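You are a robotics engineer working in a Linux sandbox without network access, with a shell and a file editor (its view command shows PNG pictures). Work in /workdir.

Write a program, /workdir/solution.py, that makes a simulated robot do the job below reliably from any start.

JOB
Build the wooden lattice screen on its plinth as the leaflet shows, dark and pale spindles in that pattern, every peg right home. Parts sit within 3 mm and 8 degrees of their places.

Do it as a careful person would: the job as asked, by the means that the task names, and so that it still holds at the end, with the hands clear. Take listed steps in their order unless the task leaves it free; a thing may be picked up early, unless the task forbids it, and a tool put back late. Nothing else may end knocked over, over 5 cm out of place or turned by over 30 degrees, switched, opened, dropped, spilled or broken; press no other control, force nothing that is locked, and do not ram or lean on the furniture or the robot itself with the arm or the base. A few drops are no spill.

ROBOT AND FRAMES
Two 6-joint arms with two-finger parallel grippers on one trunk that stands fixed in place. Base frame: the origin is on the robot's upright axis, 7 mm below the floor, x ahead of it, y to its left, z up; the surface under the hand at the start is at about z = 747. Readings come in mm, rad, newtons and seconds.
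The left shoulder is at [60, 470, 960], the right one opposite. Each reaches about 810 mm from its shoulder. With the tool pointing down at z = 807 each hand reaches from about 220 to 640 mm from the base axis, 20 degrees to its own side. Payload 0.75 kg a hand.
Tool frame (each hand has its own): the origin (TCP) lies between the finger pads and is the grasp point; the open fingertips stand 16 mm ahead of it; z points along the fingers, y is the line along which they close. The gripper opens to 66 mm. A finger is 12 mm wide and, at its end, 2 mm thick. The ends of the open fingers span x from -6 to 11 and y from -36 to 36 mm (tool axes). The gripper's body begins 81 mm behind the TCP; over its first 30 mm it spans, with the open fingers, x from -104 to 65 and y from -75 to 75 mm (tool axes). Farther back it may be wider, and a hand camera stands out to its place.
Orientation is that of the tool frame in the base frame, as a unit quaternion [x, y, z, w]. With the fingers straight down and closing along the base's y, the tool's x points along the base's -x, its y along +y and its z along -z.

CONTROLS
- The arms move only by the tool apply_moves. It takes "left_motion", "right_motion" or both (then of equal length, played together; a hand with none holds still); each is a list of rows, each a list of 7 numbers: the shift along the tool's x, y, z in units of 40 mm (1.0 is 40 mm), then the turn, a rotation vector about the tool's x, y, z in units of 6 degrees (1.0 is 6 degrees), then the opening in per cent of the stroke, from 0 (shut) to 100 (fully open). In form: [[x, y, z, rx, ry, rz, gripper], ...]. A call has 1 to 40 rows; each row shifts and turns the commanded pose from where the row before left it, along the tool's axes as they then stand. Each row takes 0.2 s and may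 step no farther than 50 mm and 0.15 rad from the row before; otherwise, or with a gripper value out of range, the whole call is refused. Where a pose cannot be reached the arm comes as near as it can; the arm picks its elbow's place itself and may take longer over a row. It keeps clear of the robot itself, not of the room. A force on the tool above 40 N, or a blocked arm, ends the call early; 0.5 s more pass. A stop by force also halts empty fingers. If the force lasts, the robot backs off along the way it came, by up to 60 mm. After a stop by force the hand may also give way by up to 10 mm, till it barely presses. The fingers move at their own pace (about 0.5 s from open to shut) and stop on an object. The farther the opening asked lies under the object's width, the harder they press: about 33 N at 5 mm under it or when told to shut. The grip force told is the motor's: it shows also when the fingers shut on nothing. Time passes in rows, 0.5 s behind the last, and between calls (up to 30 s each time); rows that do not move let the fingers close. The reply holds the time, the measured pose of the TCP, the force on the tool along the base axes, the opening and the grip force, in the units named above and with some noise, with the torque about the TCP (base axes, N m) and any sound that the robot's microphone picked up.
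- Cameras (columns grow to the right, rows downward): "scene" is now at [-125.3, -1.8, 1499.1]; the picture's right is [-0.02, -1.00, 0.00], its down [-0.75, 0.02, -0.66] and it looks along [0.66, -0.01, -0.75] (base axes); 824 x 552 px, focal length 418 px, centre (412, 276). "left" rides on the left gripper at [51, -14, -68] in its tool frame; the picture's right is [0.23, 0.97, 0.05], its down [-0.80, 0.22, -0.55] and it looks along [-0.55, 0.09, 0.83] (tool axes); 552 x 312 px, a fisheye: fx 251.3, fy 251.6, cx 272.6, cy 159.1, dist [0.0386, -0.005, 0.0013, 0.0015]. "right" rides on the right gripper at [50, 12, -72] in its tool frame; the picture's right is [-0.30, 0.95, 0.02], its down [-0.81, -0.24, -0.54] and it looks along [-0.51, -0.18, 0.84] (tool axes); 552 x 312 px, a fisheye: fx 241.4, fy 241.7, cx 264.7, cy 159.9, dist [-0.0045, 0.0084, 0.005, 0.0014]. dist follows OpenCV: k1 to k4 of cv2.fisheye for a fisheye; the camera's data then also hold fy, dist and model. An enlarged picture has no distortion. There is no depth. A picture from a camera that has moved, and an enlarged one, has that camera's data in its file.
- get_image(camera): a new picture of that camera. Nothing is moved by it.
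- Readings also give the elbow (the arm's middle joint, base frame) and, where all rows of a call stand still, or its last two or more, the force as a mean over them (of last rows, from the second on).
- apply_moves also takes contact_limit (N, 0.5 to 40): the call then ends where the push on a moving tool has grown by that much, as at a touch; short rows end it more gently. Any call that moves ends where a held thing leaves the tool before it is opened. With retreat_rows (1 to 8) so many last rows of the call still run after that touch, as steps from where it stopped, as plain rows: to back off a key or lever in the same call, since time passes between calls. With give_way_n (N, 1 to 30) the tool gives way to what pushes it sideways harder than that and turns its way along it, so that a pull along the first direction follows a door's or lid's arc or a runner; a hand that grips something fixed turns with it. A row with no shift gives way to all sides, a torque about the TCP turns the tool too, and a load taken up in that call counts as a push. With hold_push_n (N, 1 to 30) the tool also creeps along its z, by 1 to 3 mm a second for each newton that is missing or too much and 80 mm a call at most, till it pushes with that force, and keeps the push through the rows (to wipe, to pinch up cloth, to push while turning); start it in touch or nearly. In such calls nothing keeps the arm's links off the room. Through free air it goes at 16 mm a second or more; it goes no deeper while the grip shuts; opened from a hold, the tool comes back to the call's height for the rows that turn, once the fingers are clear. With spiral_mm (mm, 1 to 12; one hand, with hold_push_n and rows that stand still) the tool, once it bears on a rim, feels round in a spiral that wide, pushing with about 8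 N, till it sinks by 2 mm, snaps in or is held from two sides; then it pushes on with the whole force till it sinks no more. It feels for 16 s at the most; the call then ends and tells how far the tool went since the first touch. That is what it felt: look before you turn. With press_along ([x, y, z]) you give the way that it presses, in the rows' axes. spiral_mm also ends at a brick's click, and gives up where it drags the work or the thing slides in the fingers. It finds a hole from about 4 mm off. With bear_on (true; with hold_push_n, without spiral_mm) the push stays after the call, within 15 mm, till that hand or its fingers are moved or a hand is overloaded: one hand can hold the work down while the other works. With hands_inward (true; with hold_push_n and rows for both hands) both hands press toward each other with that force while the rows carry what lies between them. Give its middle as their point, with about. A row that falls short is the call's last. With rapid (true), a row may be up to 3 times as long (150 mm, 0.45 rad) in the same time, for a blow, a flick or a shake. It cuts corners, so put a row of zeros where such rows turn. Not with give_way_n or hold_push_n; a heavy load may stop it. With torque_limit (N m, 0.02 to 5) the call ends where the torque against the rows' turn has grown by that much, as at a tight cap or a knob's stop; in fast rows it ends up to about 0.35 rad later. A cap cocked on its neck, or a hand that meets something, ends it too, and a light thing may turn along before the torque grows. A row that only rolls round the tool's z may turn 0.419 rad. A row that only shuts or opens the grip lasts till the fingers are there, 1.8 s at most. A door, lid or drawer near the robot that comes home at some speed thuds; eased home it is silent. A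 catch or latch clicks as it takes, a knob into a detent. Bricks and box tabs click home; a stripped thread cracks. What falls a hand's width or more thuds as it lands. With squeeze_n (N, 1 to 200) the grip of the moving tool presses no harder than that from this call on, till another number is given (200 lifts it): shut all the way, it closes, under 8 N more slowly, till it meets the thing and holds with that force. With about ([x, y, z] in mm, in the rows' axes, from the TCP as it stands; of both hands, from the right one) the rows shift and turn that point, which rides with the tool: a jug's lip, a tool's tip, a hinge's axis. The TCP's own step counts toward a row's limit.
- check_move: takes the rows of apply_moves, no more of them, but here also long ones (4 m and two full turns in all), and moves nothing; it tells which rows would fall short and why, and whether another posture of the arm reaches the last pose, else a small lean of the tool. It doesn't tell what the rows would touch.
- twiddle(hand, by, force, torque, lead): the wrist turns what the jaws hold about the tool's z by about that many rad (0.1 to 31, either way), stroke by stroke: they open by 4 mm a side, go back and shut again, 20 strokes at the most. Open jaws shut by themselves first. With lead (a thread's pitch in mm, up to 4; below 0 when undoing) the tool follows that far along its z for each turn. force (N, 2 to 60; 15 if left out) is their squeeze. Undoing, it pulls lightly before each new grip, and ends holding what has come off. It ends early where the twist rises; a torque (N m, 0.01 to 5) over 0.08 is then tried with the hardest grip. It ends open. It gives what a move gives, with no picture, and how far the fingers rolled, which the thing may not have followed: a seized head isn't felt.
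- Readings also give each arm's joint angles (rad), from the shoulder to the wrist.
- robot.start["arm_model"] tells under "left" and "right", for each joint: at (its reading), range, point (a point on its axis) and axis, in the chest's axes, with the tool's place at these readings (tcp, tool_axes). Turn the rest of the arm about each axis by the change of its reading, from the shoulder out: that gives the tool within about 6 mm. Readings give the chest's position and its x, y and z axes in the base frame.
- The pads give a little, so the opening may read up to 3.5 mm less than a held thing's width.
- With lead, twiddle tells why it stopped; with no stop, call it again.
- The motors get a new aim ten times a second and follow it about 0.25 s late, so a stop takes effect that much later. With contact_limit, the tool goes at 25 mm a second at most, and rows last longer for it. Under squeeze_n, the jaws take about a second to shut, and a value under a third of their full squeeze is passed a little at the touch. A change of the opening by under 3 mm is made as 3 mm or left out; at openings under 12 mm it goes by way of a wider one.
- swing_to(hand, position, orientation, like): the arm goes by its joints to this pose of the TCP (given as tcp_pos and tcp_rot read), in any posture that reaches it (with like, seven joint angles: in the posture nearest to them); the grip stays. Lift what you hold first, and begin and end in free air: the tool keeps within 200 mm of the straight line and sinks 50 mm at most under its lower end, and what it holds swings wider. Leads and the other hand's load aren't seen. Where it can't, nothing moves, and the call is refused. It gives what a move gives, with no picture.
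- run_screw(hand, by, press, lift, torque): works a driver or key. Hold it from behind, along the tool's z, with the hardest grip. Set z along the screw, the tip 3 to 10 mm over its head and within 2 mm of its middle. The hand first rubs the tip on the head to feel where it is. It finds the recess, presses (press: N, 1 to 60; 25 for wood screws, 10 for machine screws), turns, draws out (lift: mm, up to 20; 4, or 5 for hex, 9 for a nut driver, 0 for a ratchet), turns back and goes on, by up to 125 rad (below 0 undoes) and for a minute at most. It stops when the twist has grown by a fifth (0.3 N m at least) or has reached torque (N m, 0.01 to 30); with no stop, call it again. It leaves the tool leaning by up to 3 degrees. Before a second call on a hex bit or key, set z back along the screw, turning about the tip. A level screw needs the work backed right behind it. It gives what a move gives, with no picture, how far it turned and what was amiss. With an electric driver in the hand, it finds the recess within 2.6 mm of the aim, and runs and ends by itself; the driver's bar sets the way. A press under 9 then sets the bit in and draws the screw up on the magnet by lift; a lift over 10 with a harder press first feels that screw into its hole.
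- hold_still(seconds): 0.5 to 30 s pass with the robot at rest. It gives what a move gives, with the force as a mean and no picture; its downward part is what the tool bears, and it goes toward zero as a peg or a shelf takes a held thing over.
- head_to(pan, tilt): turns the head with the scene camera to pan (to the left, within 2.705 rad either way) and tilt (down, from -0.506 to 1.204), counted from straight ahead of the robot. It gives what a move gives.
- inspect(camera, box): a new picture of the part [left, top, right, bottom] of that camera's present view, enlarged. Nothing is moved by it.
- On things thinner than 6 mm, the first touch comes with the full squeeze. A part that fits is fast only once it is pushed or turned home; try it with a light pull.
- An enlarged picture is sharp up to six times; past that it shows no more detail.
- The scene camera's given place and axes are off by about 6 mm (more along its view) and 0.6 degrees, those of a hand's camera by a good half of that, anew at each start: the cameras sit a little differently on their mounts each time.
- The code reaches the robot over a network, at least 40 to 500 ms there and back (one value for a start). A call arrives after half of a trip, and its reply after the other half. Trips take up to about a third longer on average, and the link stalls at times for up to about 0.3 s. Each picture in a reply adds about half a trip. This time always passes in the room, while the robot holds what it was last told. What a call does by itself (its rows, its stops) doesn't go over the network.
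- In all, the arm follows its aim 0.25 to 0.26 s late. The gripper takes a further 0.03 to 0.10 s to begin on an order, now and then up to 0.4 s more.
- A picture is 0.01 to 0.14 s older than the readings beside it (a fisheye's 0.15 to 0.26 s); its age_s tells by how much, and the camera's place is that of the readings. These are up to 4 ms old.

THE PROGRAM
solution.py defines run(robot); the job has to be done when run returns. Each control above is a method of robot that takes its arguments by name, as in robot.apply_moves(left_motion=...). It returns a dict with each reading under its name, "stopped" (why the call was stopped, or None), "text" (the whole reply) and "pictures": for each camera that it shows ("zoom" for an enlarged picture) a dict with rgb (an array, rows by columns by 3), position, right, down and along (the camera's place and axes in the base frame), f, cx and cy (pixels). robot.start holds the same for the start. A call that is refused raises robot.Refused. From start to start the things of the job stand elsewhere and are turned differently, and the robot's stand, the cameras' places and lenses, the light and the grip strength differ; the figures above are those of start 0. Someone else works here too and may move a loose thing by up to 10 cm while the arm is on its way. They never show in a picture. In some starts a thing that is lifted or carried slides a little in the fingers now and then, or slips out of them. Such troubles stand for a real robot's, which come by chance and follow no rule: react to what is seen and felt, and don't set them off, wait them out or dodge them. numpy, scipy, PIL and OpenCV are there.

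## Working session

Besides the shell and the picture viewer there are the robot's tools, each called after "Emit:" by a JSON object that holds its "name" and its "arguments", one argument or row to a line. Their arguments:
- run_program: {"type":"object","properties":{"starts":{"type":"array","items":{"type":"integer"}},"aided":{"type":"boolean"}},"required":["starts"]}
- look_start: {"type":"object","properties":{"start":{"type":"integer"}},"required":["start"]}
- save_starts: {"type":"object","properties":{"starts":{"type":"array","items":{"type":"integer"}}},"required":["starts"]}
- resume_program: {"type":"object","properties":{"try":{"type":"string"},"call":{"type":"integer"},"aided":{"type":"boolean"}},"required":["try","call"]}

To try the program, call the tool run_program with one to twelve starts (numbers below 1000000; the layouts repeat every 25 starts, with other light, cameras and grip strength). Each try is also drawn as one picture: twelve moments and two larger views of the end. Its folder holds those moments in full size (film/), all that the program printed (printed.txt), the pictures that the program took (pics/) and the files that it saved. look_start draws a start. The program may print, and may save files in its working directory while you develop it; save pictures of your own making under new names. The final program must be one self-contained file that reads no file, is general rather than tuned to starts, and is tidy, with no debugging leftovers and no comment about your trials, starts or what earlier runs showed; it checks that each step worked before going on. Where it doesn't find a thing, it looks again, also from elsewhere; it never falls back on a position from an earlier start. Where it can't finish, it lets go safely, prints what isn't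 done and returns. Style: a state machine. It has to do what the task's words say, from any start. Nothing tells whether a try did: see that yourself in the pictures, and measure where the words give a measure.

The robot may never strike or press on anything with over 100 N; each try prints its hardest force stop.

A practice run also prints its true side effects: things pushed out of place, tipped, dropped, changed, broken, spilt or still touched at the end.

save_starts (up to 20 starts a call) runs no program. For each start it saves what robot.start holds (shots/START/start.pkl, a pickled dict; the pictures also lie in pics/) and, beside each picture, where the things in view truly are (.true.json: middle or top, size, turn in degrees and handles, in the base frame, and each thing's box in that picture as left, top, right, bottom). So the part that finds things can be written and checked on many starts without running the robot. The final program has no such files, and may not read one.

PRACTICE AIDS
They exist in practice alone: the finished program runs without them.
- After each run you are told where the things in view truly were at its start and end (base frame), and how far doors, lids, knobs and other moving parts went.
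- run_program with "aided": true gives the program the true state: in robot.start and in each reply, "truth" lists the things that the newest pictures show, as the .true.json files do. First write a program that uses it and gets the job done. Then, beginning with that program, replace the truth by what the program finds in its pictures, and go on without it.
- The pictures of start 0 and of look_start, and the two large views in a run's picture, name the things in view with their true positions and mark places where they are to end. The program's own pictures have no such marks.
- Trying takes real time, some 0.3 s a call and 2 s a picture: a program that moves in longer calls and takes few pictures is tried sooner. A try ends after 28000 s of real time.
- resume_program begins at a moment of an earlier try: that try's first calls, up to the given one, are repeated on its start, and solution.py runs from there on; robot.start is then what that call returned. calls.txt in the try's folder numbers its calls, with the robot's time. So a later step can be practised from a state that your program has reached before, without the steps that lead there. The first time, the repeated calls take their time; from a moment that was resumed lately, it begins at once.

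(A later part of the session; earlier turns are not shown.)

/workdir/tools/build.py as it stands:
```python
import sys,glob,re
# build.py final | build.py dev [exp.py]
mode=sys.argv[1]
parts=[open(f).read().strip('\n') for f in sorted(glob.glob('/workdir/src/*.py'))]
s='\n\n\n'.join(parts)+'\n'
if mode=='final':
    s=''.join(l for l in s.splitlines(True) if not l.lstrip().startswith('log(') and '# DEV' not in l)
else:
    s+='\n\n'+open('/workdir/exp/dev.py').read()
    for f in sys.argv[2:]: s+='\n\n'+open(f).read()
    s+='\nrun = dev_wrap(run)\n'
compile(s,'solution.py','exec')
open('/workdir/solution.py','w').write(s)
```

```bash
cd /workdir && cat src/75_bench.py; cat tools/d1.py
```

```text
# ---------------------------------------------------------------- the bench

KIT = {"rack": 2, "stile": 2, "rail": 1, "crest": 1, "bar": 2, "spindle": 12}
SEARCH_SPOTS = np.array([(-70, 320, 20), (-60, 110, 20), (-150, 330, 20), (40, 280, 20), (-170, 100, 20), (60, 90, 20)], float)
EYES = np.array([(-200, 50, 330), (0, 160, 325), (120, 0, 325), (-100, -150, 320)], float)
CALIBRATION_POSES = [((-60, 80, 120), 10, 0, 50), ((-170, 60, 100), 5, 0, -40), ((-60, 30, 110), 25, 0, 140),
                     ((-160, 20, 150), 30, 30, 20), ((-130, 80, 110), -15, -40, -40)]


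class Bench:
    """What is known of the things on the table, and the ways to look at them and move among them."""

    def __init__(self, robot):
        self.robot = robot
        self.arms = [Arm(robot, "left"), Arm(robot, "right")]
        self.head = Head(robot, self.arms)
        self.mat, self.shapes, self.plinth = None, make_shapes(0.96), None
        self.fixtures, self.loose, self.places = [], [], []

    @property
    def built(self):
        return [self.plinth] + [place for place in self.places if place.filled] if self.plinth else []

    @property
    def things(self):
        return self.fixtures + self.loose + self.built

    # moving

    def travel(self, arm, goal, load=np.zeros((0, 3))):
        """Swings an arm to a posture, clear of the things; load holds points of what it carries, in the tool frame."""
        for _ in range(3):
            for q in route(arm, goal, Obstacles(self.things), tool_balls(arm, load)):
                arm.swing(q)
                if arm.stopped:
                    break
            if not arm.stopped or (len(load) and arm.empty):
                return
        raise Setback("the arm is stopped on its way")

    def park(self, arm, load=np.zeros((0, 3))):
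        if np.abs(arm.joints - arm.rest).max() > 0.1:
            self.travel(arm, arm.rest, load)

    # looking

    def mosaic(self, pose):
        return [self.head.look(carry(pose, [u, v, 0]), 140) for v in (375, 125, -125, -375) for u in (-200, 70)]

    def views_round(self, arm, point, registered=True):
        """Hand views of a point from high up on four sides."""
        views = []
        if arm.opening < STROKE - 4:
            arm.set_grip(STROKE)
        for eye in point + EYES * [1, -arm.sign, 1]:
            back = 10 * unit((arm.shoulder + [200, 0, 0] - eye) * [1, 1, 0])
            for q in next(filter(None, (arm.vantages(eye + k * back, point) for k in range(40))), [])[:1]:
                self.travel(arm, q)
                views.append(arm.look())
        self.park(arm)
        return [self.register(view) for view in views] if registered else views

    def on_side(self, arm, spot):
        """A spot of the mat's left half, or for the right arm its mirror image."""
        return carry(self.mat.pose, np.multiply(spot, [1, -arm.sign, 1]))

    def lay_out(self, z, mosaic):
        """Maps the mat at a height. The table, the robot's deck and all that lies off the mat become obstacles."""
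        for view in (self.head.whole, *mosaic):
            view.pose = self.head.true_camera(view.read_pose)
        pose = find_mat(self.head.whole, z)
        if pose is None:
            raise Setback("the mat is not in sight")
        self.mat = Mat(pose, mosaic)
        self.fixtures = [slab(pose, (0, 0, -55), (900, 1200, 50)), slab(frame(), (-20, 0, 740), (200, 600, 95)),
                         slab(pose, (0, -700, 0), (400, 200, 60)), slab(pose, (0, 700, 0), (400, 200, 60))]

    def calibrate(self):
        """Measures the errors of the cameras and the joints against the mat. Returns hand views of the racks."""
        for arm in self.arms:
            arm.swing(arm.leaning(np.r_[arm.pose[:2, 3], 1110], 10))
            arm.swing(arm.rest)
        pose = find_mat(self.head.overview(), 750.0)
        if pose is None:
            raise Setback("the mat is not in sight")
        mosaic = self.mosaic(pose)
        self.lay_out(750.0, mosaic)
        self.loose = [slab(pose, (0, 0, 0), (400, 600, 220))]
        views = [view for arm in self.arms for view in self.views_round(arm, self.on_side(arm, SEARCH_SPOTS[0]), False)]
        self.adjust(mosaic, views, (45, 6, 3), 30)
        stiles = find_standing_stiles(self.shapes["stile"], self.mat, mosaic + views, [])
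        self.loose = [slab(pose, (0, 0, 0), (400, 600, 50)), slab(pose, (300, 0, 0), (170, 250, 260)), *stiles]
        low_views = []
        for arm in self.arms:
            for place, *angles in CALIBRATION_POSES:
                q = arm.leaning(self.on_side(arm, place), *angles)
                if Obstacles(self.things).clearance(arm_balls(arm, q, gripper_balls(STROKE))) > 15:
                    self.travel(arm, q)
                    low_views.append(arm.look())
            self.park(arm)
        self.adjust(mosaic, views + low_views, (25, 4), 12)
        self.adjust(mosaic, views + low_views, (6, 3), 4)
        for view in views:
            self.register(view)
        self.loose = []
        return views

    def adjust(self, mosaic, views, searches, doubt):
        """One round of calibration on hand views whose poses are in doubt by so many mm."""
        matches = [(view, self.mat.locate(view, searches, doubt)) for view in views]
        sightings = [(view, *match) for view, match in matches if match is not None]
        log("located", len(sightings), "of", len(views))
        if any(sum(view.owner is arm for view, *_ in sightings) < 2 for arm in self.arms):
            raise Setback("a hand's camera does not make out the mat")
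        self.lay_out(calibrate(self.head, self.arms, self.mat, sightings), mosaic)
        for view in views:
            view.pose = view.owner.true_camera(view.read_pose)
        log("z", self.mat.z, *[np.degrees(arm.offsets) for arm in self.arms])

    def register(self, view):
        """Corrects the pose of a hand view by the felt that it shows."""
        if self.mat.locate(view, (5, 3), 1.5) is None:
            self.mat.locate(view, (12, 4, 3), 5)
        return view

    def find_plinth(self, mosaic, views):
        """Finds the plinth, and by its size that of the kit. Its x is to point to the robot's right."""
        shape = self.shapes["plinth"]
        for found in find_lying("plinth", shape, Plan(self.mat, mosaic), mosaic, []):
            level = frame(about_z(heading(found.pose[:3, 0])), (*found.pose[:2, 3], self.mat.z))
            fit = Fit(shape, level, (2, 2, 1, 0, 0, 0.3, 0.03), mosaic + views)
            self.shapes = make_shapes(shape.scale * fit.growth)
            self.plinth = Thing("plinth", self.shapes["plinth"], fit.pose @ HALF_TURNS[int(fit.pose[1, 0] > 0)])
            log("plinth", fit.quality, self.plinth.shape.scale, self.plinth.pose[:3, 3], self.mat.z)
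            return
        raise Setback("the plinth is not in sight")

    def follow_plinth(self, mosaic):
        """Notes where the plinth now is, with all that it bears."""
        plinth = self.plinth
        fit = Fit(plinth.shape, plinth.pose, (2, 2, 0, 0, 0, 1), mosaic, solids_of(self.built[1:] + self.loose))
        log("  plinth again", fit.quality, deg6(step_between(plinth.pose, fit.pose)))
        found = None
        if fit.quality < SURE["plinth"]:
            found = next(find_lying("plinth", plinth.shape, Plan(self.mat, mosaic), mosaic, []), None)
        if found is None and fit.quality < 0.4:
            raise Setback("the plinth is not in sight")
        pose = (found or fit).pose
        plinth.pose = shifted(pose @ HALF_TURNS[int(pose[1, 0] > 0)], (plinth.pose - pose)[2, 3] * UP)

    def review(self):
        """Empties the places whose parts are gone, from the top down to the first layer that still bears one."""
        top = max(thing.middle[2] for thing in self.built)
        middles = carry(self.plinth.pose, [(x, 0, 0.6 * (top - self.mat.z)) for x in (-70, 70)])
        views, bearing = [self.head.look(middle, 125) for middle in middles], -np.inf
        for place in self.places:  # DEV
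            if not place.filled and place.middle[2] < top + 65:  # DEV
                fit = Fit(place.shape, place.pose, (1, 1, 0.5, *[60 / place.size] * 3), views, solids_of(self.built + self.loose, -0.2), frame(position=place.middle))  # DEV
                log("    absent", place, round(fit.quality, 2), round(fit.share, 2))  # DEV
        for place in self.built[:0:-1]:
            if place.pose[2, 3] > bearing - 5 or (place.kind == "stile" and not self.places[-2].filled):
                solids = solids_of([thing for thing in self.built + self.loose if thing is not place], -0.2)
                fit = Fit(place.shape, place.pose, (1, 1, 0.5, *[60 / place.size] * 3), views, solids, frame(position=place.middle))
                log("    review", place, round(fit.quality, 2), round(fit.share, 2), misfit(place, fit.pose).ravel())
                place.filled = fit.quality > 0.48 or fit.share < 0.2
                if place.filled and place.kind != "stile":
                    bearing = place.pose[2, 3]

    def missing(self, kind):
        return max(KIT[kind] - sum(thing.kind == kind for thing in self.things), 0)

    def find_loose(self, mosaic, close_views):
        """Forgets the loose things that are no longer where they were, and looks for those that are missing."""
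        views, plan = mosaic + close_views, Plan(self.mat, mosaic)
        for thing in list(self.loose):
            self.loose.remove(thing)
            fit = Fit(thing.shape, thing.pose, (1, 1, 1, 1, 1, 0.5), views, solids_of(self.loose + self.built))
            log("  again", thing.kind, thing.tone, round(fit.quality, 2), round(fit.share, 2))
            if fit.quality > SURE[thing.kind] - 0.1 or fit.share < 0.3:
                self.loose.append(thing)
        for kind in (*KIT, "lying stile"):
            shape, known = self.shapes[kind.split()[-1]], self.loose + self.built
            if kind == "spindle":
                finds = find_spindles(shape, self.mat, views, known) if close_views else []
            elif kind == "stile":
                finds = find_standing_stiles(shape, self.mat, views, known)
            else:
                finds = find_lying(kind.split()[-1], shape, plan, views, known)
            self.loose += itertools.islice(finds, self.missing(kind.split()[-1]))
        log("missing", {kind: self.missing(kind) for kind in KIT if self.missing(kind)})

    def gauge(self, arm, place, part, doubt):
        """Measures a part by a hand against its place, and notes where the base of that place now is."""
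        borne = self.built[1:] if place.base is self.plinth else []
        seat = [place.base] + (borne[-9:] if place.kind != "stile" else [])
        others = [thing for thing in borne if thing not in seat]
        scene = self.head.look(place.middle, max(place.size / 2 + 25, 75))
        gauging = Gauging(scene, arm.look(), seat, others, frame(position=place.pose[:3, 3]), part, doubt)
        if gauging.seat_quality < 0.3:
            raise Setback("the work is not as it was")
        place.base.pose = gauging.shift @ place.base.pose
        return gauging

    def tongues(self, place, stile):
        """Where the ends of the two bars are at a stile's place, in that place's frame."""
        bars, ends = [thing for thing in self.built if thing.kind == "bar"], []
        view = self.head.look(carry(place.pose, [100, 0, 80]), 110)
        for bar in bars:
            solids = solids_of([thing for thing in self.built + [stile] if thing is not bar], -0.2)
            fit = Fit(bar.shape, bar.pose, (3, 2.5, 0.3, 1, 0.1, 1), [view], solids, frame(bar.pose[:3, :3], bar.middle))
            ends.append(min(local(place.pose, carry(fit.pose, ends_of(bar.shape))), key=lambda end: end[0])[:2])
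            note_sights(fit.sights)  # DEV
        log("  tongues", np.ravel(ends))
        return np.array(ends)
# unified dataset: ds/V{n}.pkl = (builder before survey, mosaic); ds/L{n}.pkl = builder after survey
exec(open('/workdir/tools/lib.py').read())
def log(*a): pass
for st in sys.argv[1:]:
    d=[os.path.basename(x) for x in glob.glob('runs/016_start'+st)+glob.glob('runs/024_start'+st)][0]
    if d.startswith('016'):
        head,arms,mat,mosaic,V,leaf=load_state('runs/%s/survey2.pkl'%d)
        for v in mosaic+V:
            if 'blinds' not in v.__dict__: v.blinds=carry_planes(inverse(v.pose),v.__dict__.get('solids',np.zeros((0,6,4))))
        B=Bench.__new__(Bench); B.mat=mat; B.arms=arms; B.head=head; B.plinth=None; B.shapes=make_shapes(.96); B.loose=[]; B.places=[]; pose=mat.pose
        B.fixtures=[slab(pose, (0, 0, -55), (900, 1200, 50)), slab(frame(), (-20, 0, 740), (200, 600, 95)),slab(pose, (0, -700, 0), (400, 200, 60)), slab(pose, (0, 700, 0), (400, 200, 60))]
        b=Builder.__new__(Builder); b.bench=B; b.setbacks=0; b.shunned=[]; b.views=V[:4]+V[9:13]
        for v in leaf:
            c=card_corners(v)
            if c is not None and read_pattern(v,c): b.pattern=read_pattern(v,c); B.fixtures.append(card_in_room(v,c,mat.z)); break
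    else: b,mosaic=load_state('runs/%s/survey.pkl'%d); B=b.bench
    save_state((b,mosaic),'ds/V%s.pkl'%st)
    t0=time.time(); QS.clear(); B.mosaic=lambda p:mosaic; b.survey(); del B.mosaic; save_state(b,'ds/L%s.pkl'%st)
    F=B.built+B.loose; T=truth_of(d)
    A=np.array([t.middle for t in F if t.kind in('plinth','stile')]); C=np.array([min((t['centre'] for t in T),key=lambda c:norm(a-c)) for a in A])
    M=cv2.estimateAffinePartial2D(np.float32(C[:,:2]),np.float32(A[:,:2]),method=cv2.LMEDS)[0]
    for t in T: t['p']=np.r_[M@np.r_[t['centre'][:2],1],t['centre'][2]+(A-C)[:,2].mean()]
    bad=[(t['name'],t['centre']) for t in T for f in [min(F,key=lambda f:norm(f.middle-t['p']))] if norm(f.middle-t['p'])>4 or (f.tone and f.tone[0]!=t['name'][0])]
    false={kind:round(max([q for k,q,s,p in QS if k==kind and s>.45 and all(norm(p-f.pose[:3,3])>30 for f in F if f.kind==kind)],default=0),2) for kind in SURE}
    true={kind:round(min([getattr(f,'quality',1) for f in F if f.kind==kind],default=0),2) for kind in SURE}; true['plinth']=max(q for k,q,s,p in QS if k=='plinth')
    print(st,len(F),{k:B.missing(k) for k in KIT if B.missing(k)},bad,' '.join('%s %d/%d'%(k[:3],100*true[k],100*false[k]) for k in SURE if k!='stile'),'%.0fs'%(time.time()-t0),flush=True)
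```

```bash
cd /workdir && (time timeout 550 python3 tools/d1.py 3 8 2>&1 | tail -30) & (cd /workdir; timeout 550 python3 tools/d1.py 0 13 2>&1 | tail -30); wait
```

```text
3 21 {} [] pli 81/59 rac 77/62 bar 81/51 rai 83/72 cre 68/44 spi 59/48 61s
8 21 {} [] pli 81/56 rac 72/62 bar 79/50 rai 84/73 cre 72/42 spi 60/44 55s
numpy/_core/fromnumeric.py:3860: RuntimeWarning: Mean of empty slice.
  return _methods._mean(a, axis=axis, dtype=dtype,
numpy/_core/_methods.py:144: RuntimeWarning: invalid value encountered in scalar divide
  ret = ret.dtype.type(ret / rcount)
0 21 {} [] pli 82/57 rac 76/67 bar 83/47 rai 88/73 cre 80/47 spi 53/44 90s
13 21 {} [] pli 83/60 rac 70/59 bar 82/47 rai 86/51 cre 70/41 spi 64/45 55s
real	1m57.416s
user	1m37.808s
sys	0m0.496s
```

```bash
cd /workdir && python3 tools/build.py dev && python3 tools/names.py; cp -r src src_v5; df -h . | tail -1; du -sh runs
```

```text
undefined set()
attrs ['__dict__', '__module__', 'apply_moves', 'basename', 'default_rng', 'flush', 'format_exc', 'get_image', 'head_to', 'hold_still', 'inspect', 'solve', 'stdout', 'svd', 'swing_to']
unused ['on_level', 'resume', '__str__', 'persistent_id', 'persistent_load', '__getattr__', '__call__', 'greenness']
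/dev/vda        252G   13G   69G  16% /
11G	runs
```

Emit:
{"name": "run_program", "arguments": {
  "starts": [58,53,25,30,37,32]
}}

```text
start 58: the program ran to its end; ended at 1505 s after 1057 calls; force stops 0; side effects: none; picture: runs/030_start58/film.png
truly, at the start (base frame, mm): screen plinth middle [559.0, 45.0, 758.0], turned -97.0 degrees; grooved stile middle [396.0, 317.0, 852.0], turned 77.0 degrees; grooved stile middle [481.0, -301.0, 852.0], turned 139.0 degrees; dark spindle middle [432.0, -269.0, 775.0], turned 36.0 degrees; pale spindle middle [372.0, 341.0, 780.0], turned -9.0 degrees; pale spindle middle [441.0, 442.0, 775.0], turned 110.0 degrees; dark spindle middle [523.0, -369.0, 775.0], turned 136.0 degrees; turned bar middle [338.0, 36.0, 756.0], turned -74.0 degrees; pale spindle middle [382.0, -298.0, 775.0], turned 48.0 degrees; dark spindle middle [617.0, 434.0, 756.0], turned 14.0 degrees; dark spindle middle [480.0, -215.0, 775.0], turned 57.0 degrees; pale spindle middle [475.0, 372.0, 783.0], turned 91.0 degrees; turned bar middle [415.0, 8.0, 756.0], turned -70.0 degrees; dark spindle middle [559.0, -285.0, 783.0], turned 125.0 degrees; pale spindle middle [535.0, 373.0, 783.0], turned 91.0 degrees; dark spindle middle [506.0, 435.0, 775.0], turned -19.0 degrees
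truly, at the end (base frame, mm): screen plinth middle [559.0, 45.0, 758.0], turned -97.0 degrees; grooved stile middle [575.0, 174.0, 859.0], turned -97.0 degrees; grooved stile middle [544.0, -83.0, 859.0], turned 84.0 degrees; dark spindle middle [550.0, -32.0, 789.0], turned 20.0 degrees; pale spindle middle [563.0, 72.0, 909.0], turned 7.0 degrees; pale spindle middle [563.0, 71.0, 789.0], turned 96.0 degrees; dark spindle middle [556.0, 20.0, 849.0], turned 158.0 degrees; turned bar middle [559.0, 46.0, 819.0], turned -97.0 degrees; pale spindle middle [550.0, -31.0, 849.0], turned 34.0 degrees; dark spindle middle [563.0, 72.0, 849.0], turned -71.0 degrees; dark spindle middle [569.0, 123.0, 909.0], turned 168.0 degrees; pale spindle middle [556.0, 20.0, 789.0], turned 117.0 degrees; turned bar middle [560.0, 46.0, 879.0], turned -97.0 degrees; dark spindle middle [551.0, -31.0, 909.0], turned 131.0 degrees; pale spindle middle [569.0, 123.0, 849.0], turned 102.0 degrees; pale spindle middle [557.0, 20.0, 909.0], turned 27.0 degrees
In state approach: the stile is no longer where it was.
In state review: parts have left their places.
The lattice screen is built.

start 53: the program ran to its end; ended at 1229 s after 975 calls; force stops 0; side effects: none; picture: runs/030_start53/film.png
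truly, at the start (base frame, mm): screen plinth middle [542.0, -109.0, 757.0], turned -97.0 degrees; grooved stile middle [507.0, 193.0, 849.0], turned 155.0 degrees; grooved stile middle [377.0, -433.0, 849.0], turned -90.0 degrees; dark spindle middle [325.0, -312.0, 773.0], turned 63.0 degrees; pale spindle middle [510.0, 292.0, 773.0], turned 84.0 degrees; pale spindle middle [564.0, 327.0, 773.0], turned -135.0 degrees; dark spindle middle [519.0, -404.0, 778.0], turned 142.0 degrees; turned bar middle [376.0, -59.0, 755.0], turned 83.0 degrees; pale spindle middle [285.0, -355.0, 773.0], turned 55.0 degrees; dark spindle middle [441.0, 258.0, 773.0], turned 6.0 degrees; dark spindle middle [421.0, -335.0, 773.0], turned -43.0 degrees; pale spindle middle [629.0, 144.0, 773.0], turned 17.0 degrees; turned bar middle [441.0, -57.0, 755.0], turned 65.0 degrees; dark spindle middle [495.0, -349.0, 773.0], turned -117.0 degrees; pale spindle middle [543.0, 137.0, 759.0], turned -8.0 degrees; pale spindle middle [463.0, -504.0, 773.0], turned 180.0 degrees
truly, at the end (base frame, mm): screen plinth middle [542.0, -109.0, 757.0], turned -97.0 degrees; grooved stile middle [559.0, 17.0, 856.0], turned -99.0 degrees; grooved stile middle [527.0, -236.0, 856.0], turned 83.0 degrees; dark spindle middle [552.0, -34.0, 788.0], turned 109.0 degrees; pale spindle middle [552.0, -34.0, 847.0], turned 44.0 degrees; pale spindle middle [533.0, -186.0, 847.0], turned -172.0 degrees; dark spindle middle [546.0, -85.0, 847.0], turned 93.0 degrees; turned bar middle [542.0, -110.0, 876.0], turned 83.0 degrees; pale spindle middle [546.0, -84.0, 788.0], turned 178.0 degrees; dark spindle middle [552.0, -34.0, 906.0], turned -1.0 degrees; dark spindle middle [533.0, -185.0, 788.0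], turned -41.0 degrees; pale spindle middle [545.0, -85.0, 906.0], turned -20.0 degrees; turned bar middle [542.0, -110.0, 817.0], turned 83.0 degrees; dark spindle middle [539.0, -135.0, 847.0], turned -143.0 degrees; pale spindle middle [539.0, -135.0, 905.0], turned 96.0 degrees; pale spindle middle [539.0, -135.0, 788.0], turned -168.0 degrees
In state check: the pale spindle is not where it was let go.
In state approach: the spindle is no longer where it was.
The lattice screen is built.

start 25: the program ran to its end; ended at 2054 s after 1327 calls; force stops 0; side effects: none; picture: runs/030_start25/film.png
truly, at the start (base frame, mm): screen plinth middle [482.0, -7.0, 768.0], turned -71.0 degrees; grooved stile middle [370.0, 269.0, 857.0], turned -106.0 degrees; grooved stile middle [433.0, -358.0, 857.0], turned 70.0 degrees; dark spindle middle [384.0, -278.0, 784.0], turned 18.0 degrees; pale spindle middle [264.0, 327.0, 784.0], turned -90.0 degrees; pale spindle middle [399.0, 386.0, 784.0], turned -135.0 degrees; dark spindle middle [575.0, -252.0, 767.0], turned 9.0 degrees; turned bar middle [319.0, -167.0, 766.0], turned 95.0 degrees; pale spindle middle [440.0, -401.0, 784.0], turned -112.0 degrees; dark spindle middle [277.0, 270.0, 784.0], turned 31.0 degrees; dark spindle middle [478.0, -262.0, 784.0], turned -96.0 degrees; pale spindle middle [483.0, 256.0, 784.0], turned 171.0 degrees; turned bar middle [369.0, -30.0, 766.0], turned -79.0 degrees; dark spindle middle [552.0, -251.0, 784.0], turned -52.0 degrees; pale spindle middle [406.0, 247.0, 784.0], turned -174.0 degrees; pale spindle middle [601.0, -390.0, 784.0], turned 99.0 degrees
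truly, at the end (base frame, mm): screen plinth middle [483.0, -7.0, 768.0], turned -71.0 degrees; grooved stile middle [370.0, 269.0, 857.0], turned -106.0 degrees; grooved stile middle [433.0, -358.0, 857.0], turned 70.0 degrees; dark spindle middle [490.0, -30.0, 855.0], turned -136.0 degrees; pale spindle middle [475.0, 16.0, 798.0], turned -37.0 degrees; pale spindle middle [507.0, -77.0, 855.0], turned -175.0 degrees; dark spindle middle [474.0, 16.0, 855.0], turned -156.0 degrees; turned bar middle [482.0, -7.0, 827.0], turned 109.0 degrees; pale spindle middle [585.0, -60.0, 796.0], turned -88.0 degrees; dark spindle middle [507.0, -77.0, 798.0], turned -122.0 degrees; dark spindle middle [582.0, 34.0, 777.0], turned 166.0 degrees; pale spindle middle [499.0, 35.0, 783.0], turned 87.0 degrees; turned bar middle [557.0, 6.0, 767.0], turned -76.0 degrees; dark spindle middle [546.0, -60.0, 785.0], turned -122.0 degrees; pale spindle middle [459.0, 62.0, 855.0], turned -69.0 degrees; pale spindle middle [491.0, -30.0, 798.0], turned -44.0 degrees
In state try_again: the dark spindle does not go home.
In state grasp: the pale spindle does not sit in the fingers.
In state check: the pale spindle is not where it was let go.
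In state grasp: the pale spindle does not sit in the fingers.
In state approach: the spindle is no longer where it was.
In state grasp: the pale spindle does not sit in the fingers.
In state grasp: the pale spindle does not sit in the fingers.
In state grasp: the pale spindle does not sit in the fingers.
In state grasp: the dark spindle does not sit in the fingers.
The screen is not finished. Not in place: bar, dark spindle, dark spindle, pale spindle, pale spindle, stile, stile, rail, crest

start 30: the program ran to its end; ended at 1059 s after 874 calls; force stops 0; side effects: none; picture: runs/030_start30/film.png
truly, at the start (base frame, mm): screen plinth middle [491.0, 23.0, 769.0], turned -76.0 degrees; grooved stile middle [525.0, 383.0, 862.0], turned -78.0 degrees; grooved stile middle [420.0, -358.0, 862.0], turned -16.0 degrees; dark spindle middle [427.0, -251.0, 785.0], turned 80.0 degrees; pale spindle middle [341.0, 405.0, 767.0], turned -168.0 degrees; pale spindle middle [401.0, 413.0, 785.0], turned 29.0 degrees; dark spindle middle [539.0, -230.0, 767.0], turned -163.0 degrees; turned bar middle [314.0, 5.0, 767.0], turned 94.0 degrees; pale spindle middle [438.0, -409.0, 785.0], turned -1.0 degrees; dark spindle middle [287.0, 277.0, 767.0], turned 102.0 degrees; dark spindle middle [555.0, -331.0, 793.0], turned 101.0 degrees; pale spindle middle [520.0, 285.0, 785.0], turned 133.0 degrees; turned bar middle [364.0, -14.0, 767.0], turned 91.0 degrees; dark spindle middle [604.0, -188.0, 767.0], turned 30.0 degrees; pale spindle middle [380.0, 327.0, 790.0], turned 43.0 degrees; pale spindle middle [487.0, -290.0, 783.0], turned 26.0 degrees
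truly, at the end (base frame, mm): screen plinth middle [490.0, 23.0, 769.0], turned -76.0 degrees; grooved stile middle [460.0, 147.0, 868.0], turned -76.0 degrees; grooved stile middle [522.0, -102.0, 868.0], turned 104.0 degrees; dark spindle middle [484.0, 48.0, 859.0], turned 87.0 degrees; pale spindle middle [484.0, 48.0, 918.0], turned -155.0 degrees; pale spindle middle [484.0, 48.0, 800.0], turned 23.0 degrees; dark spindle middle [497.0, -1.0, 859.0], turned 7.0 degrees; turned bar middle [490.0, 24.0, 889.0], turned 104.0 degrees; pale spindle middle [497.0, -2.0, 800.0], turned -7.0 degrees; dark spindle middle [509.0, -51.0, 918.0], turned 121.0 degrees; dark spindle middle [509.0, -52.0, 800.0], turned 116.0 degrees; pale spindle middle [471.0, 98.0, 859.0], turned 20.0 degrees; turned bar middle [490.0, 23.0, 830.0], turned 104.0 degrees; dark spindle middle [471.0, 98.0, 918.0], turned 149.0 degrees; pale spindle middle [509.0, -51.0, 859.0], turned 49.0 degrees; pale spindle middle [496.0, -2.0, 918.0], turned -123.0 degrees
In state grasp: the dark spindle does not sit in the fingers.
The lattice screen is built.

start 37: the program ran to its end; ended at 1073 s after 868 calls; force stops 0; side effects: none; picture: runs/030_start37/film.png
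truly, at the start (base frame, mm): screen plinth middle [473.0, -196.0, 768.0], turned -108.0 degrees; grooved stile middle [646.0, 109.0, 856.0], turned -109.0 degrees; grooved stile middle [331.0, -510.0, 856.0], turned 59.0 degrees; dark spindle middle [505.0, -522.0, 788.0], turned 36.0 degrees; pale spindle middle [374.0, 183.0, 784.0], turned 36.0 degrees; pale spindle middle [511.0, 202.0, 784.0], turned 178.0 degrees; dark spindle middle [470.0, -486.0, 791.0], turned -178.0 degrees; turned bar middle [246.0, -318.0, 766.0], turned 81.0 degrees; pale spindle middle [313.0, -560.0, 784.0], turned 98.0 degrees; dark spindle middle [451.0, 123.0, 791.0], turned -109.0 degrees; dark spindle middle [460.0, -536.0, 791.0], turned 155.0 degrees; pale spindle middle [592.0, 126.0, 782.0], turned 165.0 degrees; turned bar middle [381.0, -211.0, 766.0], turned -106.0 degrees; dark spindle middle [429.0, -477.0, 782.0], turned -11.0 degrees; pale spindle middle [504.0, 105.0, 791.0], turned 91.0 degrees; pale spindle middle [476.0, -597.0, 766.0], turned 167.0 degrees
truly, at the end (base frame, mm): screen plinth middle [473.0, -196.0, 768.0], turned -108.0 degrees; grooved stile middle [510.0, -79.0, 863.0], turned -108.0 degrees; grooved stile middle [436.0, -312.0, 863.0], turned 72.0 degrees; dark spindle middle [481.0, -173.0, 854.0], turned 178.0 degrees; pale spindle middle [495.0, -126.0, 854.0], turned 39.0 degrees; pale spindle middle [480.0, -173.0, 911.0], turned 141.0 degrees; dark spindle middle [495.0, -125.0, 798.0], turned -123.0 degrees; turned bar middle [473.0, -196.0, 882.0], turned 72.0 degrees; pale spindle middle [481.0, -172.0, 798.0], turned 59.0 degrees; dark spindle middle [465.0, -219.0, 854.0], turned -88.0 degrees; dark spindle middle [451.0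, -266.0, 798.0], turned -162.0 degrees; pale spindle middle [465.0, -219.0, 911.0], turned 138.0 degrees; turned bar middle [473.0, -196.0, 826.0], turned -108.0 degrees; dark spindle middle [450.0, -266.0, 911.0], turned -72.0 degrees; pale spindle middle [450.0, -266.0, 854.0], turned 34.0 degrees; pale spindle middle [466.0, -219.0, 798.0], turned 38.0 degrees
In state grasp: the rail does not sit in the fingers.
The lattice screen is built.

start 32: the program ran to its end; ended at 1454 s after 1089 calls; force stops 0; side effects: none; picture: runs/030_start32/film.png
truly, at the start (base frame, mm): screen plinth middle [485.0, -23.0, 752.0], turned -110.0 degrees; grooved stile middle [634.0, 293.0, 844.0], turned 26.0 degrees; grooved stile middle [561.0, -307.0, 844.0], turned 155.0 degrees; dark spindle middle [383.0, -252.0, 759.0], turned 161.0 degrees; pale spindle middle [323.0, 334.0, 768.0], turned 6.0 degrees; pale spindle middle [480.0, 402.0, 768.0], turned -68.0 degrees; dark spindle middle [421.0, -416.0, 768.0], turned 105.0 degrees; turned bar middle [328.0, -45.0, 750.0], turned -89.0 degrees; pale spindle middle [368.0, -415.0, 768.0], turned -148.0 degrees; dark spindle middle [433.0, 270.0, 776.0], turned 139.0 degrees; dark spindle middle [550.0, 269.0, 776.0], turned -72.0 degrees; pale spindle middle [425.0, -302.0, 776.0], turned -173.0 degrees; turned bar middle [382.0, 4.0, 750.0], turned 84.0 degrees; dark spindle middle [469.0, -320.0, 767.0], turned 33.0 degrees; pale spindle middle [492.0, 269.0, 776.0], turned 15.0 degrees; pale spindle middle [536.0, -420.0, 750.0], turned 175.0 degrees
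truly, at the end (base frame, mm): screen plinth middle [485.0, -22.0, 752.0], turned -110.0 degrees; grooved stile middle [529.0, 97.0, 850.0], turned -112.0 degrees; grooved stile middle [304.0, -66.0, 752.0], turned -6.0 degrees; dark spindle middle [512.0, 50.0, 900.0], turned 82.0 degrees; pale spindle middle [512.0, 50.0, 841.0], turned 25.0 degrees; pale spindle middle [476.0, -45.0, 783.0], turned -108.0 degrees; dark spindle middle [459.0, -93.0, 783.0], turned 170.0 degrees; turned bar middle [485.0, -22.0, 870.0], turned -110.0 degrees; pale spindle middle [494.0, 2.0, 783.0], turned -103.0 degrees; dark spindle middle [494.0, 2.0, 841.0], turned 130.0 degrees; dark spindle middle [476.0, -45.0, 841.0], turned -103.0 degrees; pale spindle middle [459.0, -93.0, 841.0], turned -154.0 degrees; turned bar middle [485.0, -21.0, 812.0], turned 70.0 degrees; dark spindle middle [458.0, -93.0, 900.0], turned 26.0 degrees; pale spindle middle [493.0, 2.0, 900.0], turned 16.0 degrees; pale spindle middle [476.0, -45.0, 900.0], turned -151.0 degrees
In state try_again: the stile does not go home.
In state engage: the work is not as it was.
In state engage: the work is not as it was.
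In state engage: the work is not as it was.
In state engage: the work is not as it was.
In state engage: the work is not as it was.
In state engage: the work is not as it was.
In state engage: the work is not as it was.
In state engage: the work is not as it was.
In state engage: the work is not as it was.
The screen is not finished. Not in place: stile, rail, crest
```

```bash
cd /workdir; for s in 58 53 25 30 37 32; do echo "== $s"; grep -E "SETBACK|AGAIN|REDIRECT|SEARCH|TEXT|turned|pushed" runs/030_start$s/out.txt | cut -c1-170; done
```

```text
== 58
[669 974s] SETBACK approach the stile is no longer where it was
[723 1048s]   pushed [ 1.73 -0.39  2.22 -0.29]
[725 1052s]   turned [-0.41 -0.73 -0.76 -0.57] depths [2.45 2.55]
[772 1122s]   pushed [ 0.46 -0.27  1.38  0.3 ]
[774 1125s]   turned [-3.76 -1.6  -3.29 -1.42] depths [-1.57 -0.57]
[775 1130s] AGAIN 1
[791 1151s]   pushed [-1.2   0.24 -0.48  1.03]
[793 1155s]   turned [-2.17 -2.42 -1.81 -2.19] depths [ 0.4  -1.62]
[794 1160s] AGAIN 2
[809 1180s]   pushed [ 0.97 -0.55  1.55 -0.56]
[811 1183s]   turned [-2.15  1.65 -1.81  1.62] depths [0.7  1.42]
[812 1189s] AGAIN 3
[828 1210s]   pushed [ 2.05 -0.48  2.47 -0.48]
[830 1213s]   turned [ 0.29 -0.81  0.28 -0.63] depths [3.11 3.49]
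[846 1233s] SETBACK review parts have left their places
[858 1247s] TEXT right hand out of reach, approached as far as the arm can: row 28 (row 28: the arm would meet the robot's body; short by 6.0 mm and 0.035 rad)
[870 1262s] SEARCH 0 dark spindle
== 53
[341 451s] AGAIN 1
[623 788s] REDIRECT [355.1  -85.91 752.85] 0.7785843401838403
[635 810s] SETBACK check the pale spindle is not where it was let go
[665 846s] SETBACK approach the spindle is no longer where it was
[753 963s]   pushed [ 2.79 -0.9   3.45 -0.81]
[755 967s]   turned [-2.76 -2.18 -2.3  -1.91] depths [-0.35  0.52]
[756 973s] AGAIN 1
[776 998s]   pushed [3.38 0.18 3.52 0.29]
[778 1003s]   turned [-1.46  0.97 -1.09  0.48] depths [1.39 2.23]
[827 1061s]   pushed [ 2.55 -1.03  3.21  0.01]
[829 1064s]   turned [0.27 0.78 0.2  0.77] depths [3.19 3.55]
[902 1152s] AGAIN 1
== 25
[373 529s] AGAIN 1
[394 550s] AGAIN 2
[409 566s] AGAIN 3
[424 581s] AGAIN 4
[438 596s] AGAIN 5
[454 612s] AGAIN 6
[454 612s] SETBACK try_again the dark spindle does not go home
[471 634s] REDIRECT [306.15 259.1  783.81] 0.1409215680367394
[518 694s] AGAIN 1
[619 827s] SETBACK grasp the pale spindle does not sit in the fingers
[636 842s] REDIRECT [306.15 259.1  783.81] 0.7264787436579492
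[655 866s] SETBACK check the pale spindle is not where it was let go
[756 1014s] SETBACK grasp the pale spindle does not sit in the fingers
[788 1085s] SETBACK approach the spindle is no longer where it was
[823 1153s] SETBACK grasp the pale spindle does not sit in the fingers
[857 1224s] SETBACK grasp the pale spindle does not sit in the fingers
[923 1333s] SETBACK grasp the pale spindle does not sit in the fingers
[989 1452s] SETBACK grasp the dark spindle does not sit in the fingers
[1063 1592s] REDIRECT [368.8   40.92 783.81] 0.32199809361707066
[1112 1661s] SEARCH 0 bar
[1148 1702s] SEARCH 1 bar
[1182 1774s] SEARCH 2 bar
[1216 1844s] SEARCH 3 bar
[1250 1916s] SEARCH 4 bar
[1284 1989s] SEARCH 5 bar
[1318 2050s] SEARCH 6 bar
== 30
[112 167s] AGAIN 1
[372 477s] AGAIN 1
[471 590s] SETBACK grasp the dark spindle does not sit in the fingers
[526 659s] SEARCH 0 dark spindle
[695 851s]   pushed [2.5  0.59 2.52 0.87]
[697 854s]   turned [-0.22  0.31 -0.38  0.15] depths [2.81 3.96]
[747 920s]   pushed [ 3.13 -1.24  3.28 -0.31]
[749 923s]   turned [ 0.1  -0.75  0.29 -0.81] depths [3.01 3.73]
== 37
[590 746s] REDIRECT [421.99 -11.53 785.2 ] 0.3986458361522542
[665 836s]   pushed [ 3.32 -2.03  3.47 -0.78]
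[667 840s]   turned [ 0.01  0.78 -0.06  0.51] depths [2.98 3.31]
[715 892s]   pushed [3.44 0.21 3.91 0.05]
[717 895s]   turned [0.69 0.61 0.63 0.37] depths [3.55 4.05]
[743 929s] TEXT stopped in row 6 (left hand): the held thing left the tool; the commanded pose is now the measured one
[743 929s] SETBACK grasp the rail does not sit in the fingers
[744 930s] TEXT stopped (left hand): the held thing left the tool; the commanded pose is now the measured one
== 32
[580 822s]   pushed [3.25 0.35 3.76 0.51]
[582 827s]   turned [-0.12 -0.43 -0.15 -0.3 ] depths [2.82 3.27]
[591 840s] AGAIN 1
[648 914s]   pushed [ 3.89 -0.96  4.21  2.42]
[650 917s]   turned [-1.32  0.33 -1.18  0.65] depths [1.33 0.78]
[651 922s] AGAIN 1
[667 942s]   pushed [ 3.06 -0.94  3.08  2.58]
[669 946s]   turned [-0.67  0.61 -0.73  0.86] depths [ 0.94 -0.03]
[670 950s] AGAIN 2
[685 970s]   pushed [ 2.43 -0.33  2.88  3.72]
[687 973s]   turned [0.39 1.85 0.38 1.92] depths [ 0.62 -0.  ]
[688 978s] AGAIN 3
[704 999s]   pushed [ 2.52 -1.08  2.93  2.66]
[706 1002s]   turned [-0.62  1.78 -0.47  1.8 ] depths [ 0.14 -0.95]
[707 1006s] AGAIN 4
[723 1027s]   pushed [ 0.73 -2.13  1.22  3.98]
[725 1031s]   turned [-1.36  0.32 -1.09  0.64] depths [-0.05 -2.95]
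[726 1036s] AGAIN 5
[742 1055s] AGAIN 6
[742 1055s] SETBACK try_again the stile does not go home
[758 1068s] REDIRECT [306.57 -61.85 751.62] 1.6180335524922067
[794 1129s] SETBACK engage the work is not as it was
[810 1142s] REDIRECT [ 444.39 -138.5   848.43] 0.6798188762334175
[823 1160s] SETBACK engage the work is not as it was
[839 1173s] REDIRECT [ 444.4  -138.52  848.43] 0.6616097057017841
[852 1191s] SETBACK engage the work is not as it was
[868 1205s] REDIRECT [ 444.39 -138.51  848.43] 0.6251847937077186
[881 1222s] SETBACK engage the work is not as it was
[897 1236s] REDIRECT [306.57 -61.85 751.62] 0.8046186318117406
[932 1282s] SETBACK engage the work is not as it was
[948 1296s] REDIRECT [ 444.39 -138.5   848.43] 0.6127159834115152
[961 1313s] SETBACK engage the work is not as it was
[977 1327s] REDIRECT [ 444.39 -138.5   848.43] 0.5688110765876668
[990 1345s] SETBACK engage the work is not as it was
[1006 1358s] REDIRECT [ 444.39 -138.52  848.43] 0.5499711861552503
[1019 1376s] SETBACK engage the work is not as it was
[1035 1389s] REDIRECT [306.57 -61.85 751.62] 0.7946032111127368
[1070 1436s] SETBACK engage the work is not as it was
```

View /workdir/runs/030_start32/film.png

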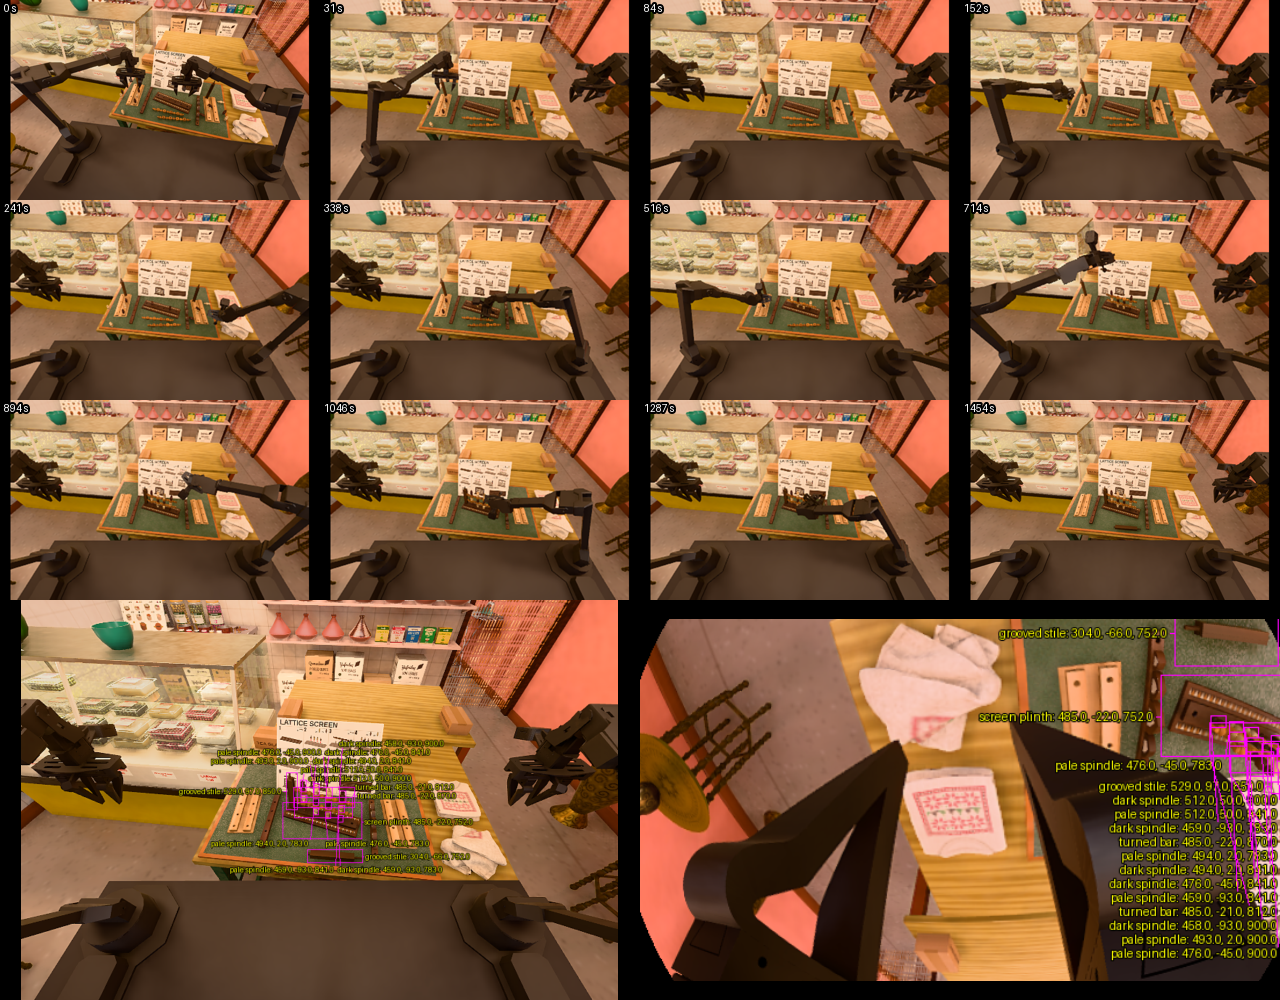

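```bash
cd /workdir; cat tools/show.sh; cat tools/fits.py; sh tools/show.sh 030_start32 600 700 210
```

```text
awk -v a=$2 -v b=$3 '{n=substr($1,2)+0; if(n>=a&&n<=b)print}' /workdir/runs/$1/out.txt | grep -v " trim " | cut -c1-${4:-210}
import sys,cv2,numpy as np
d=sys.argv[1]; ims=[cv2.imread('/workdir/runs/%s/fits/%04d.jpg'%(d,int(n))) for n in sys.argv[2:]]
w=max(i.shape[1] for i in ims); ims=[np.pad(i,((0,0),(0,w-i.shape[1]),(0,0))) for i in ims]
if len(ims)>2:
    ims+=[ims[0]*0]*(len(ims)%2); g=np.vstack([np.hstack(ims[k:k+2]) for k in range(0,len(ims),2)]); g=cv2.resize(g,None,fx=.65,fy=.65,interpolation=cv2.INTER_AREA)
else: g=np.vstack(ims)
cv2.imwrite('/workdir/tmp/a.png',g)
[605 852s]   trimmed [ 0.57 -0.19 -0.17  0.13 -0.22  0.21]
[605 852s]   brought [ 0.04  0.5  14.65] now [-0.52  0.69 14.81  0.21  1.12 14.81] out [ 0.78 -0.62]
[606 854s]   brought [0.08 0.8  6.65] now [-0.29  0.55  6.71 -0.14  1.22  6.71] out [ 0.78 -0.62]
[607 856s]   brought [-0.  -0.  -0.5] now [-0.32  0.49  1.01  0.24  0.93  1.01] out [ 0.78 -0.62]
[610 858s]   gauge [(65, 0.75), (72, 0.74), (114, 0.73), (73, 0.68)] shift [-0.18 -0.13  0.02] err [-0.68  0.92 -0.42 -0.16  0.   -0.09] part [ 0.1  -0.17  0.21 -0.07  0.08 -0.08]
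[610 858s]   inserted [-0.55  0.22  0.93  0.46  0.94  0.92]
[615 864s]   check [(93, 0.69), (118, 0.74)] [-0.92  0.17  0.94 -0.56  0.32  0.94]
[615 864s] route 1 0.0
[618 867s]     absent stile 0.25 0.95
[618 867s]     absent rail 0.28 0.84
[618 867s]     absent crest 0.25 0.9
[618 867s]     review stile 0.75 0.88 [ 0.14  0.48 -0.01  0.16  0.51 -0.01]
[618 867s]     review pale spindle 0.72 0.94 [-0.88  0.25 -0.11 -0.74  0.34 -0.11]
[618 867s]     review pale spindle 0.68 0.94 [-0.92 -0.35 -0.08 -0.52 -0.14 -0.08]
[618 867s]     review dark spindle 0.74 0.87 [-1.19  0.07 -0.35 -1.    0.02 -0.35]
[618 867s]     review dark spindle 0.81 0.94 [ 0.21  0.33 -0.11 -0.15  0.23 -0.11]
[618 867s] JOB 16 stile right cost 2.2 ((0, 0, 142), -50, 90, 0.0, 0) from [ 563.95 -303.27  842.5 ] to [ 444.56 -138.35  848.43]  [0.04 0.48 1.71 1.12 0.86 1.3 ] [ 1.03  0.5   1.63 -1.02  1.08 -1.22]
[618 867s] route 1 0.0
[623 874s]   refit [(105, 0.77), (126, 0.89)] [ 0.56 -0.    0.14  0.01  0.07  0.14] err [ 0.32 -0.16 -0.91]
[627 880s]   at part [ 0.    0.96 -0.64  0.36  0.22  0.56]
[628 881s]   shut 22.4 23.29471886677214
[629 883s] route 3 25.471200790469695
[630 885s] REFUSED swing_to it found no way there; nothing moved
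[636 898s]   gauge [(47, 0.72), (13, 0.85), (61, 0.71)] shift [-0.11  0.04 -0.07] err [ 0.79 -0.28  0.03  0.    0.   -0.01] part [-0.4  -0.08  1.46 -0.1  -0.17 -0.16]
[637 900s]   brought [ -3.7  -10.36  18.65] now [ -4.35 -10.56  18.84  -4.05 -10.05  18.84] out [0.76 0.65]
[640 902s]   gauge [(60, 0.78), (12, 0.84), (65, 0.69)] shift [-0.29 -0.59 -0.03] err [ 0.72 -0.26  0.07  0.    0.   -0.01] part [ 0.02 -0.18 -0.33 -0.1  -0.11 -0.13]
[641 902s]   tongues [ 6.32 -0.38  6.11  0.95]
[645 909s]   gauge [(67, 0.76), (22, 0.75), (18, 0.77), (68, 0.69)] shift [ 0.27 -0.05  0.08] err [ 0.48  0.96  0.   -0.01 -0.   -0.01] part [ 0.29 -0.28 -0.3   0.16  0.09  0.09]
[648 914s]   tongues [ 6.63 -3.    6.47 -0.4 ]
[648 914s]   pushed [ 3.89 -0.96  4.21  2.42]
[650 917s]   tongues [ 6.84 -3.3   7.88 -3.15]
[650 917s]   turned [-1.32  0.33 -1.18  0.65] depths [1.33 0.78]
[651 922s] AGAIN 1
[654 923s]   gauge [(65, 0.77), (19, 0.78), (60, 0.72)] shift [ 0.17 -0.    0.06] err [ 0.05 -0.02 -0.37 -0.01 -0.01 -0.02] part [-1.09 -0.02  1.4   0.12 -0.15  0.01]
[655 928s]   brought [ -3.67 -10.37  18.65] now [-3.97 -9.53 17.86 -3.8  -9.77 17.86] out [0.76 0.65]
[658 930s]   gauge [(60, 0.77), (12, 0.85), (61, 0.69)] shift [-0.33 -0.02 -0.11] err [ 0.7  -0.25  0.06  0.    0.   -0.01] part [ 0.17  0.11  0.3   0.05 -0.08  0.03]
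[659 930s]   tongues [ 6.87 -1.35  7.06 -0.48]
[663 937s]   gauge [(73, 0.77), (20, 0.76), (20, 0.78), (62, 0.7)] shift [0.13 0.05 0.02] err [0.71 0.49 0.17 0.01 0.01 0.  ] part [ 0.17 -0.25 -0.56  0.01  0.1  -0.11]
[667 942s]   tongues [ 6.57 -2.68  7.15 -0.6 ]
[667 942s]   pushed [ 3.06 -0.94  3.08  2.58]
[669 946s]   tongues [ 7.87 -3.57  9.86 -3.31]
[669 946s]   turned [-0.67  0.61 -0.73  0.86] depths [ 0.94 -0.03]
[670 950s] AGAIN 2
[673 952s]   gauge [(62, 0.77), (21, 0.73), (11, 0.79), (64, 0.75)] shift [ 0.15 -0.02  0.05] err [ 0.24  0.66 -0.45 -0.01 -0.01 -0.02] part [ 0.57 -0.25 -0.37  0.2   0.23  0.04]
[674 957s]   brought [ -3.68 -10.37  18.65] now [-4.45 -9.68 16.74 -3.86 -9.62 16.74] out [0.76 0.65]
[677 958s]   gauge [(59, 0.77), (11, 0.84), (62, 0.69)] shift [-0.24 -0.01 -0.06] err [ 0.69 -0.25  0.04  0.    0.   -0.01] part [-0.13  0.17  0.43  0.14  0.02  0.11]
[678 958s]   tongues [ 6.85 -1.23  7.42 -0.69]
[682 966s]   gauge [(76, 0.76), (20, 0.8), (22, 0.8), (62, 0.7)] shift [0.13 0.04 0.04] err [ 0.23  0.11 -0.5  -0.01 -0.02 -0.04] part [-0.54  0.11 -0.24  0.15 -0.18  0.11]
[685 970s]   tongues [ 6.44 -3.39  7.16 -0.76]
[685 970s]   pushed [ 2.43 -0.33  2.88  3.72]
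[687 973s]   tongues [ 9.07 -2.3  10.9  -1.51]
[687 973s]   turned [0.39 1.85 0.38 1.92] depths [ 0.62 -0.  ]
[688 978s] AGAIN 3
[691 980s]   gauge [(66, 0.75), (21, 0.78), (64, 0.74)] shift [0.2  0.1  0.02] err [-0.01  0.   -0.43 -0.01 -0.01 -0.02] part [ 0.35 -0.39 -0.09 -0.14  0.1  -0.2 ]
[692 984s]   brought [ -3.68 -10.37  18.65] now [ -2.35 -10.53  18.6   -2.47 -10.38  18.6 ] out [0.77 0.64]
[695 986s]   gauge [(61, 0.79), (12, 0.88), (61, 0.7)] shift [-0.31 -0.14 -0.08] err [ 0.77 -0.28  0.05  0.    0.   -0.01] part [-0.37  0.13  0.32  0.12  0.    0.12]
[696 986s]   tongues [ 6.87 -1.19  7.43 -0.85]
[700 993s]   gauge [(71, 0.77), (22, 0.82), (23, 0.33), (65, 0.71)] shift [0.02 0.02 0.05] err [-0.51 -0.91 -1.23 -0.   -0.03 -0.05] part [-0.04  0.34  0.56 -0.14 -0.13 -0.11]
```

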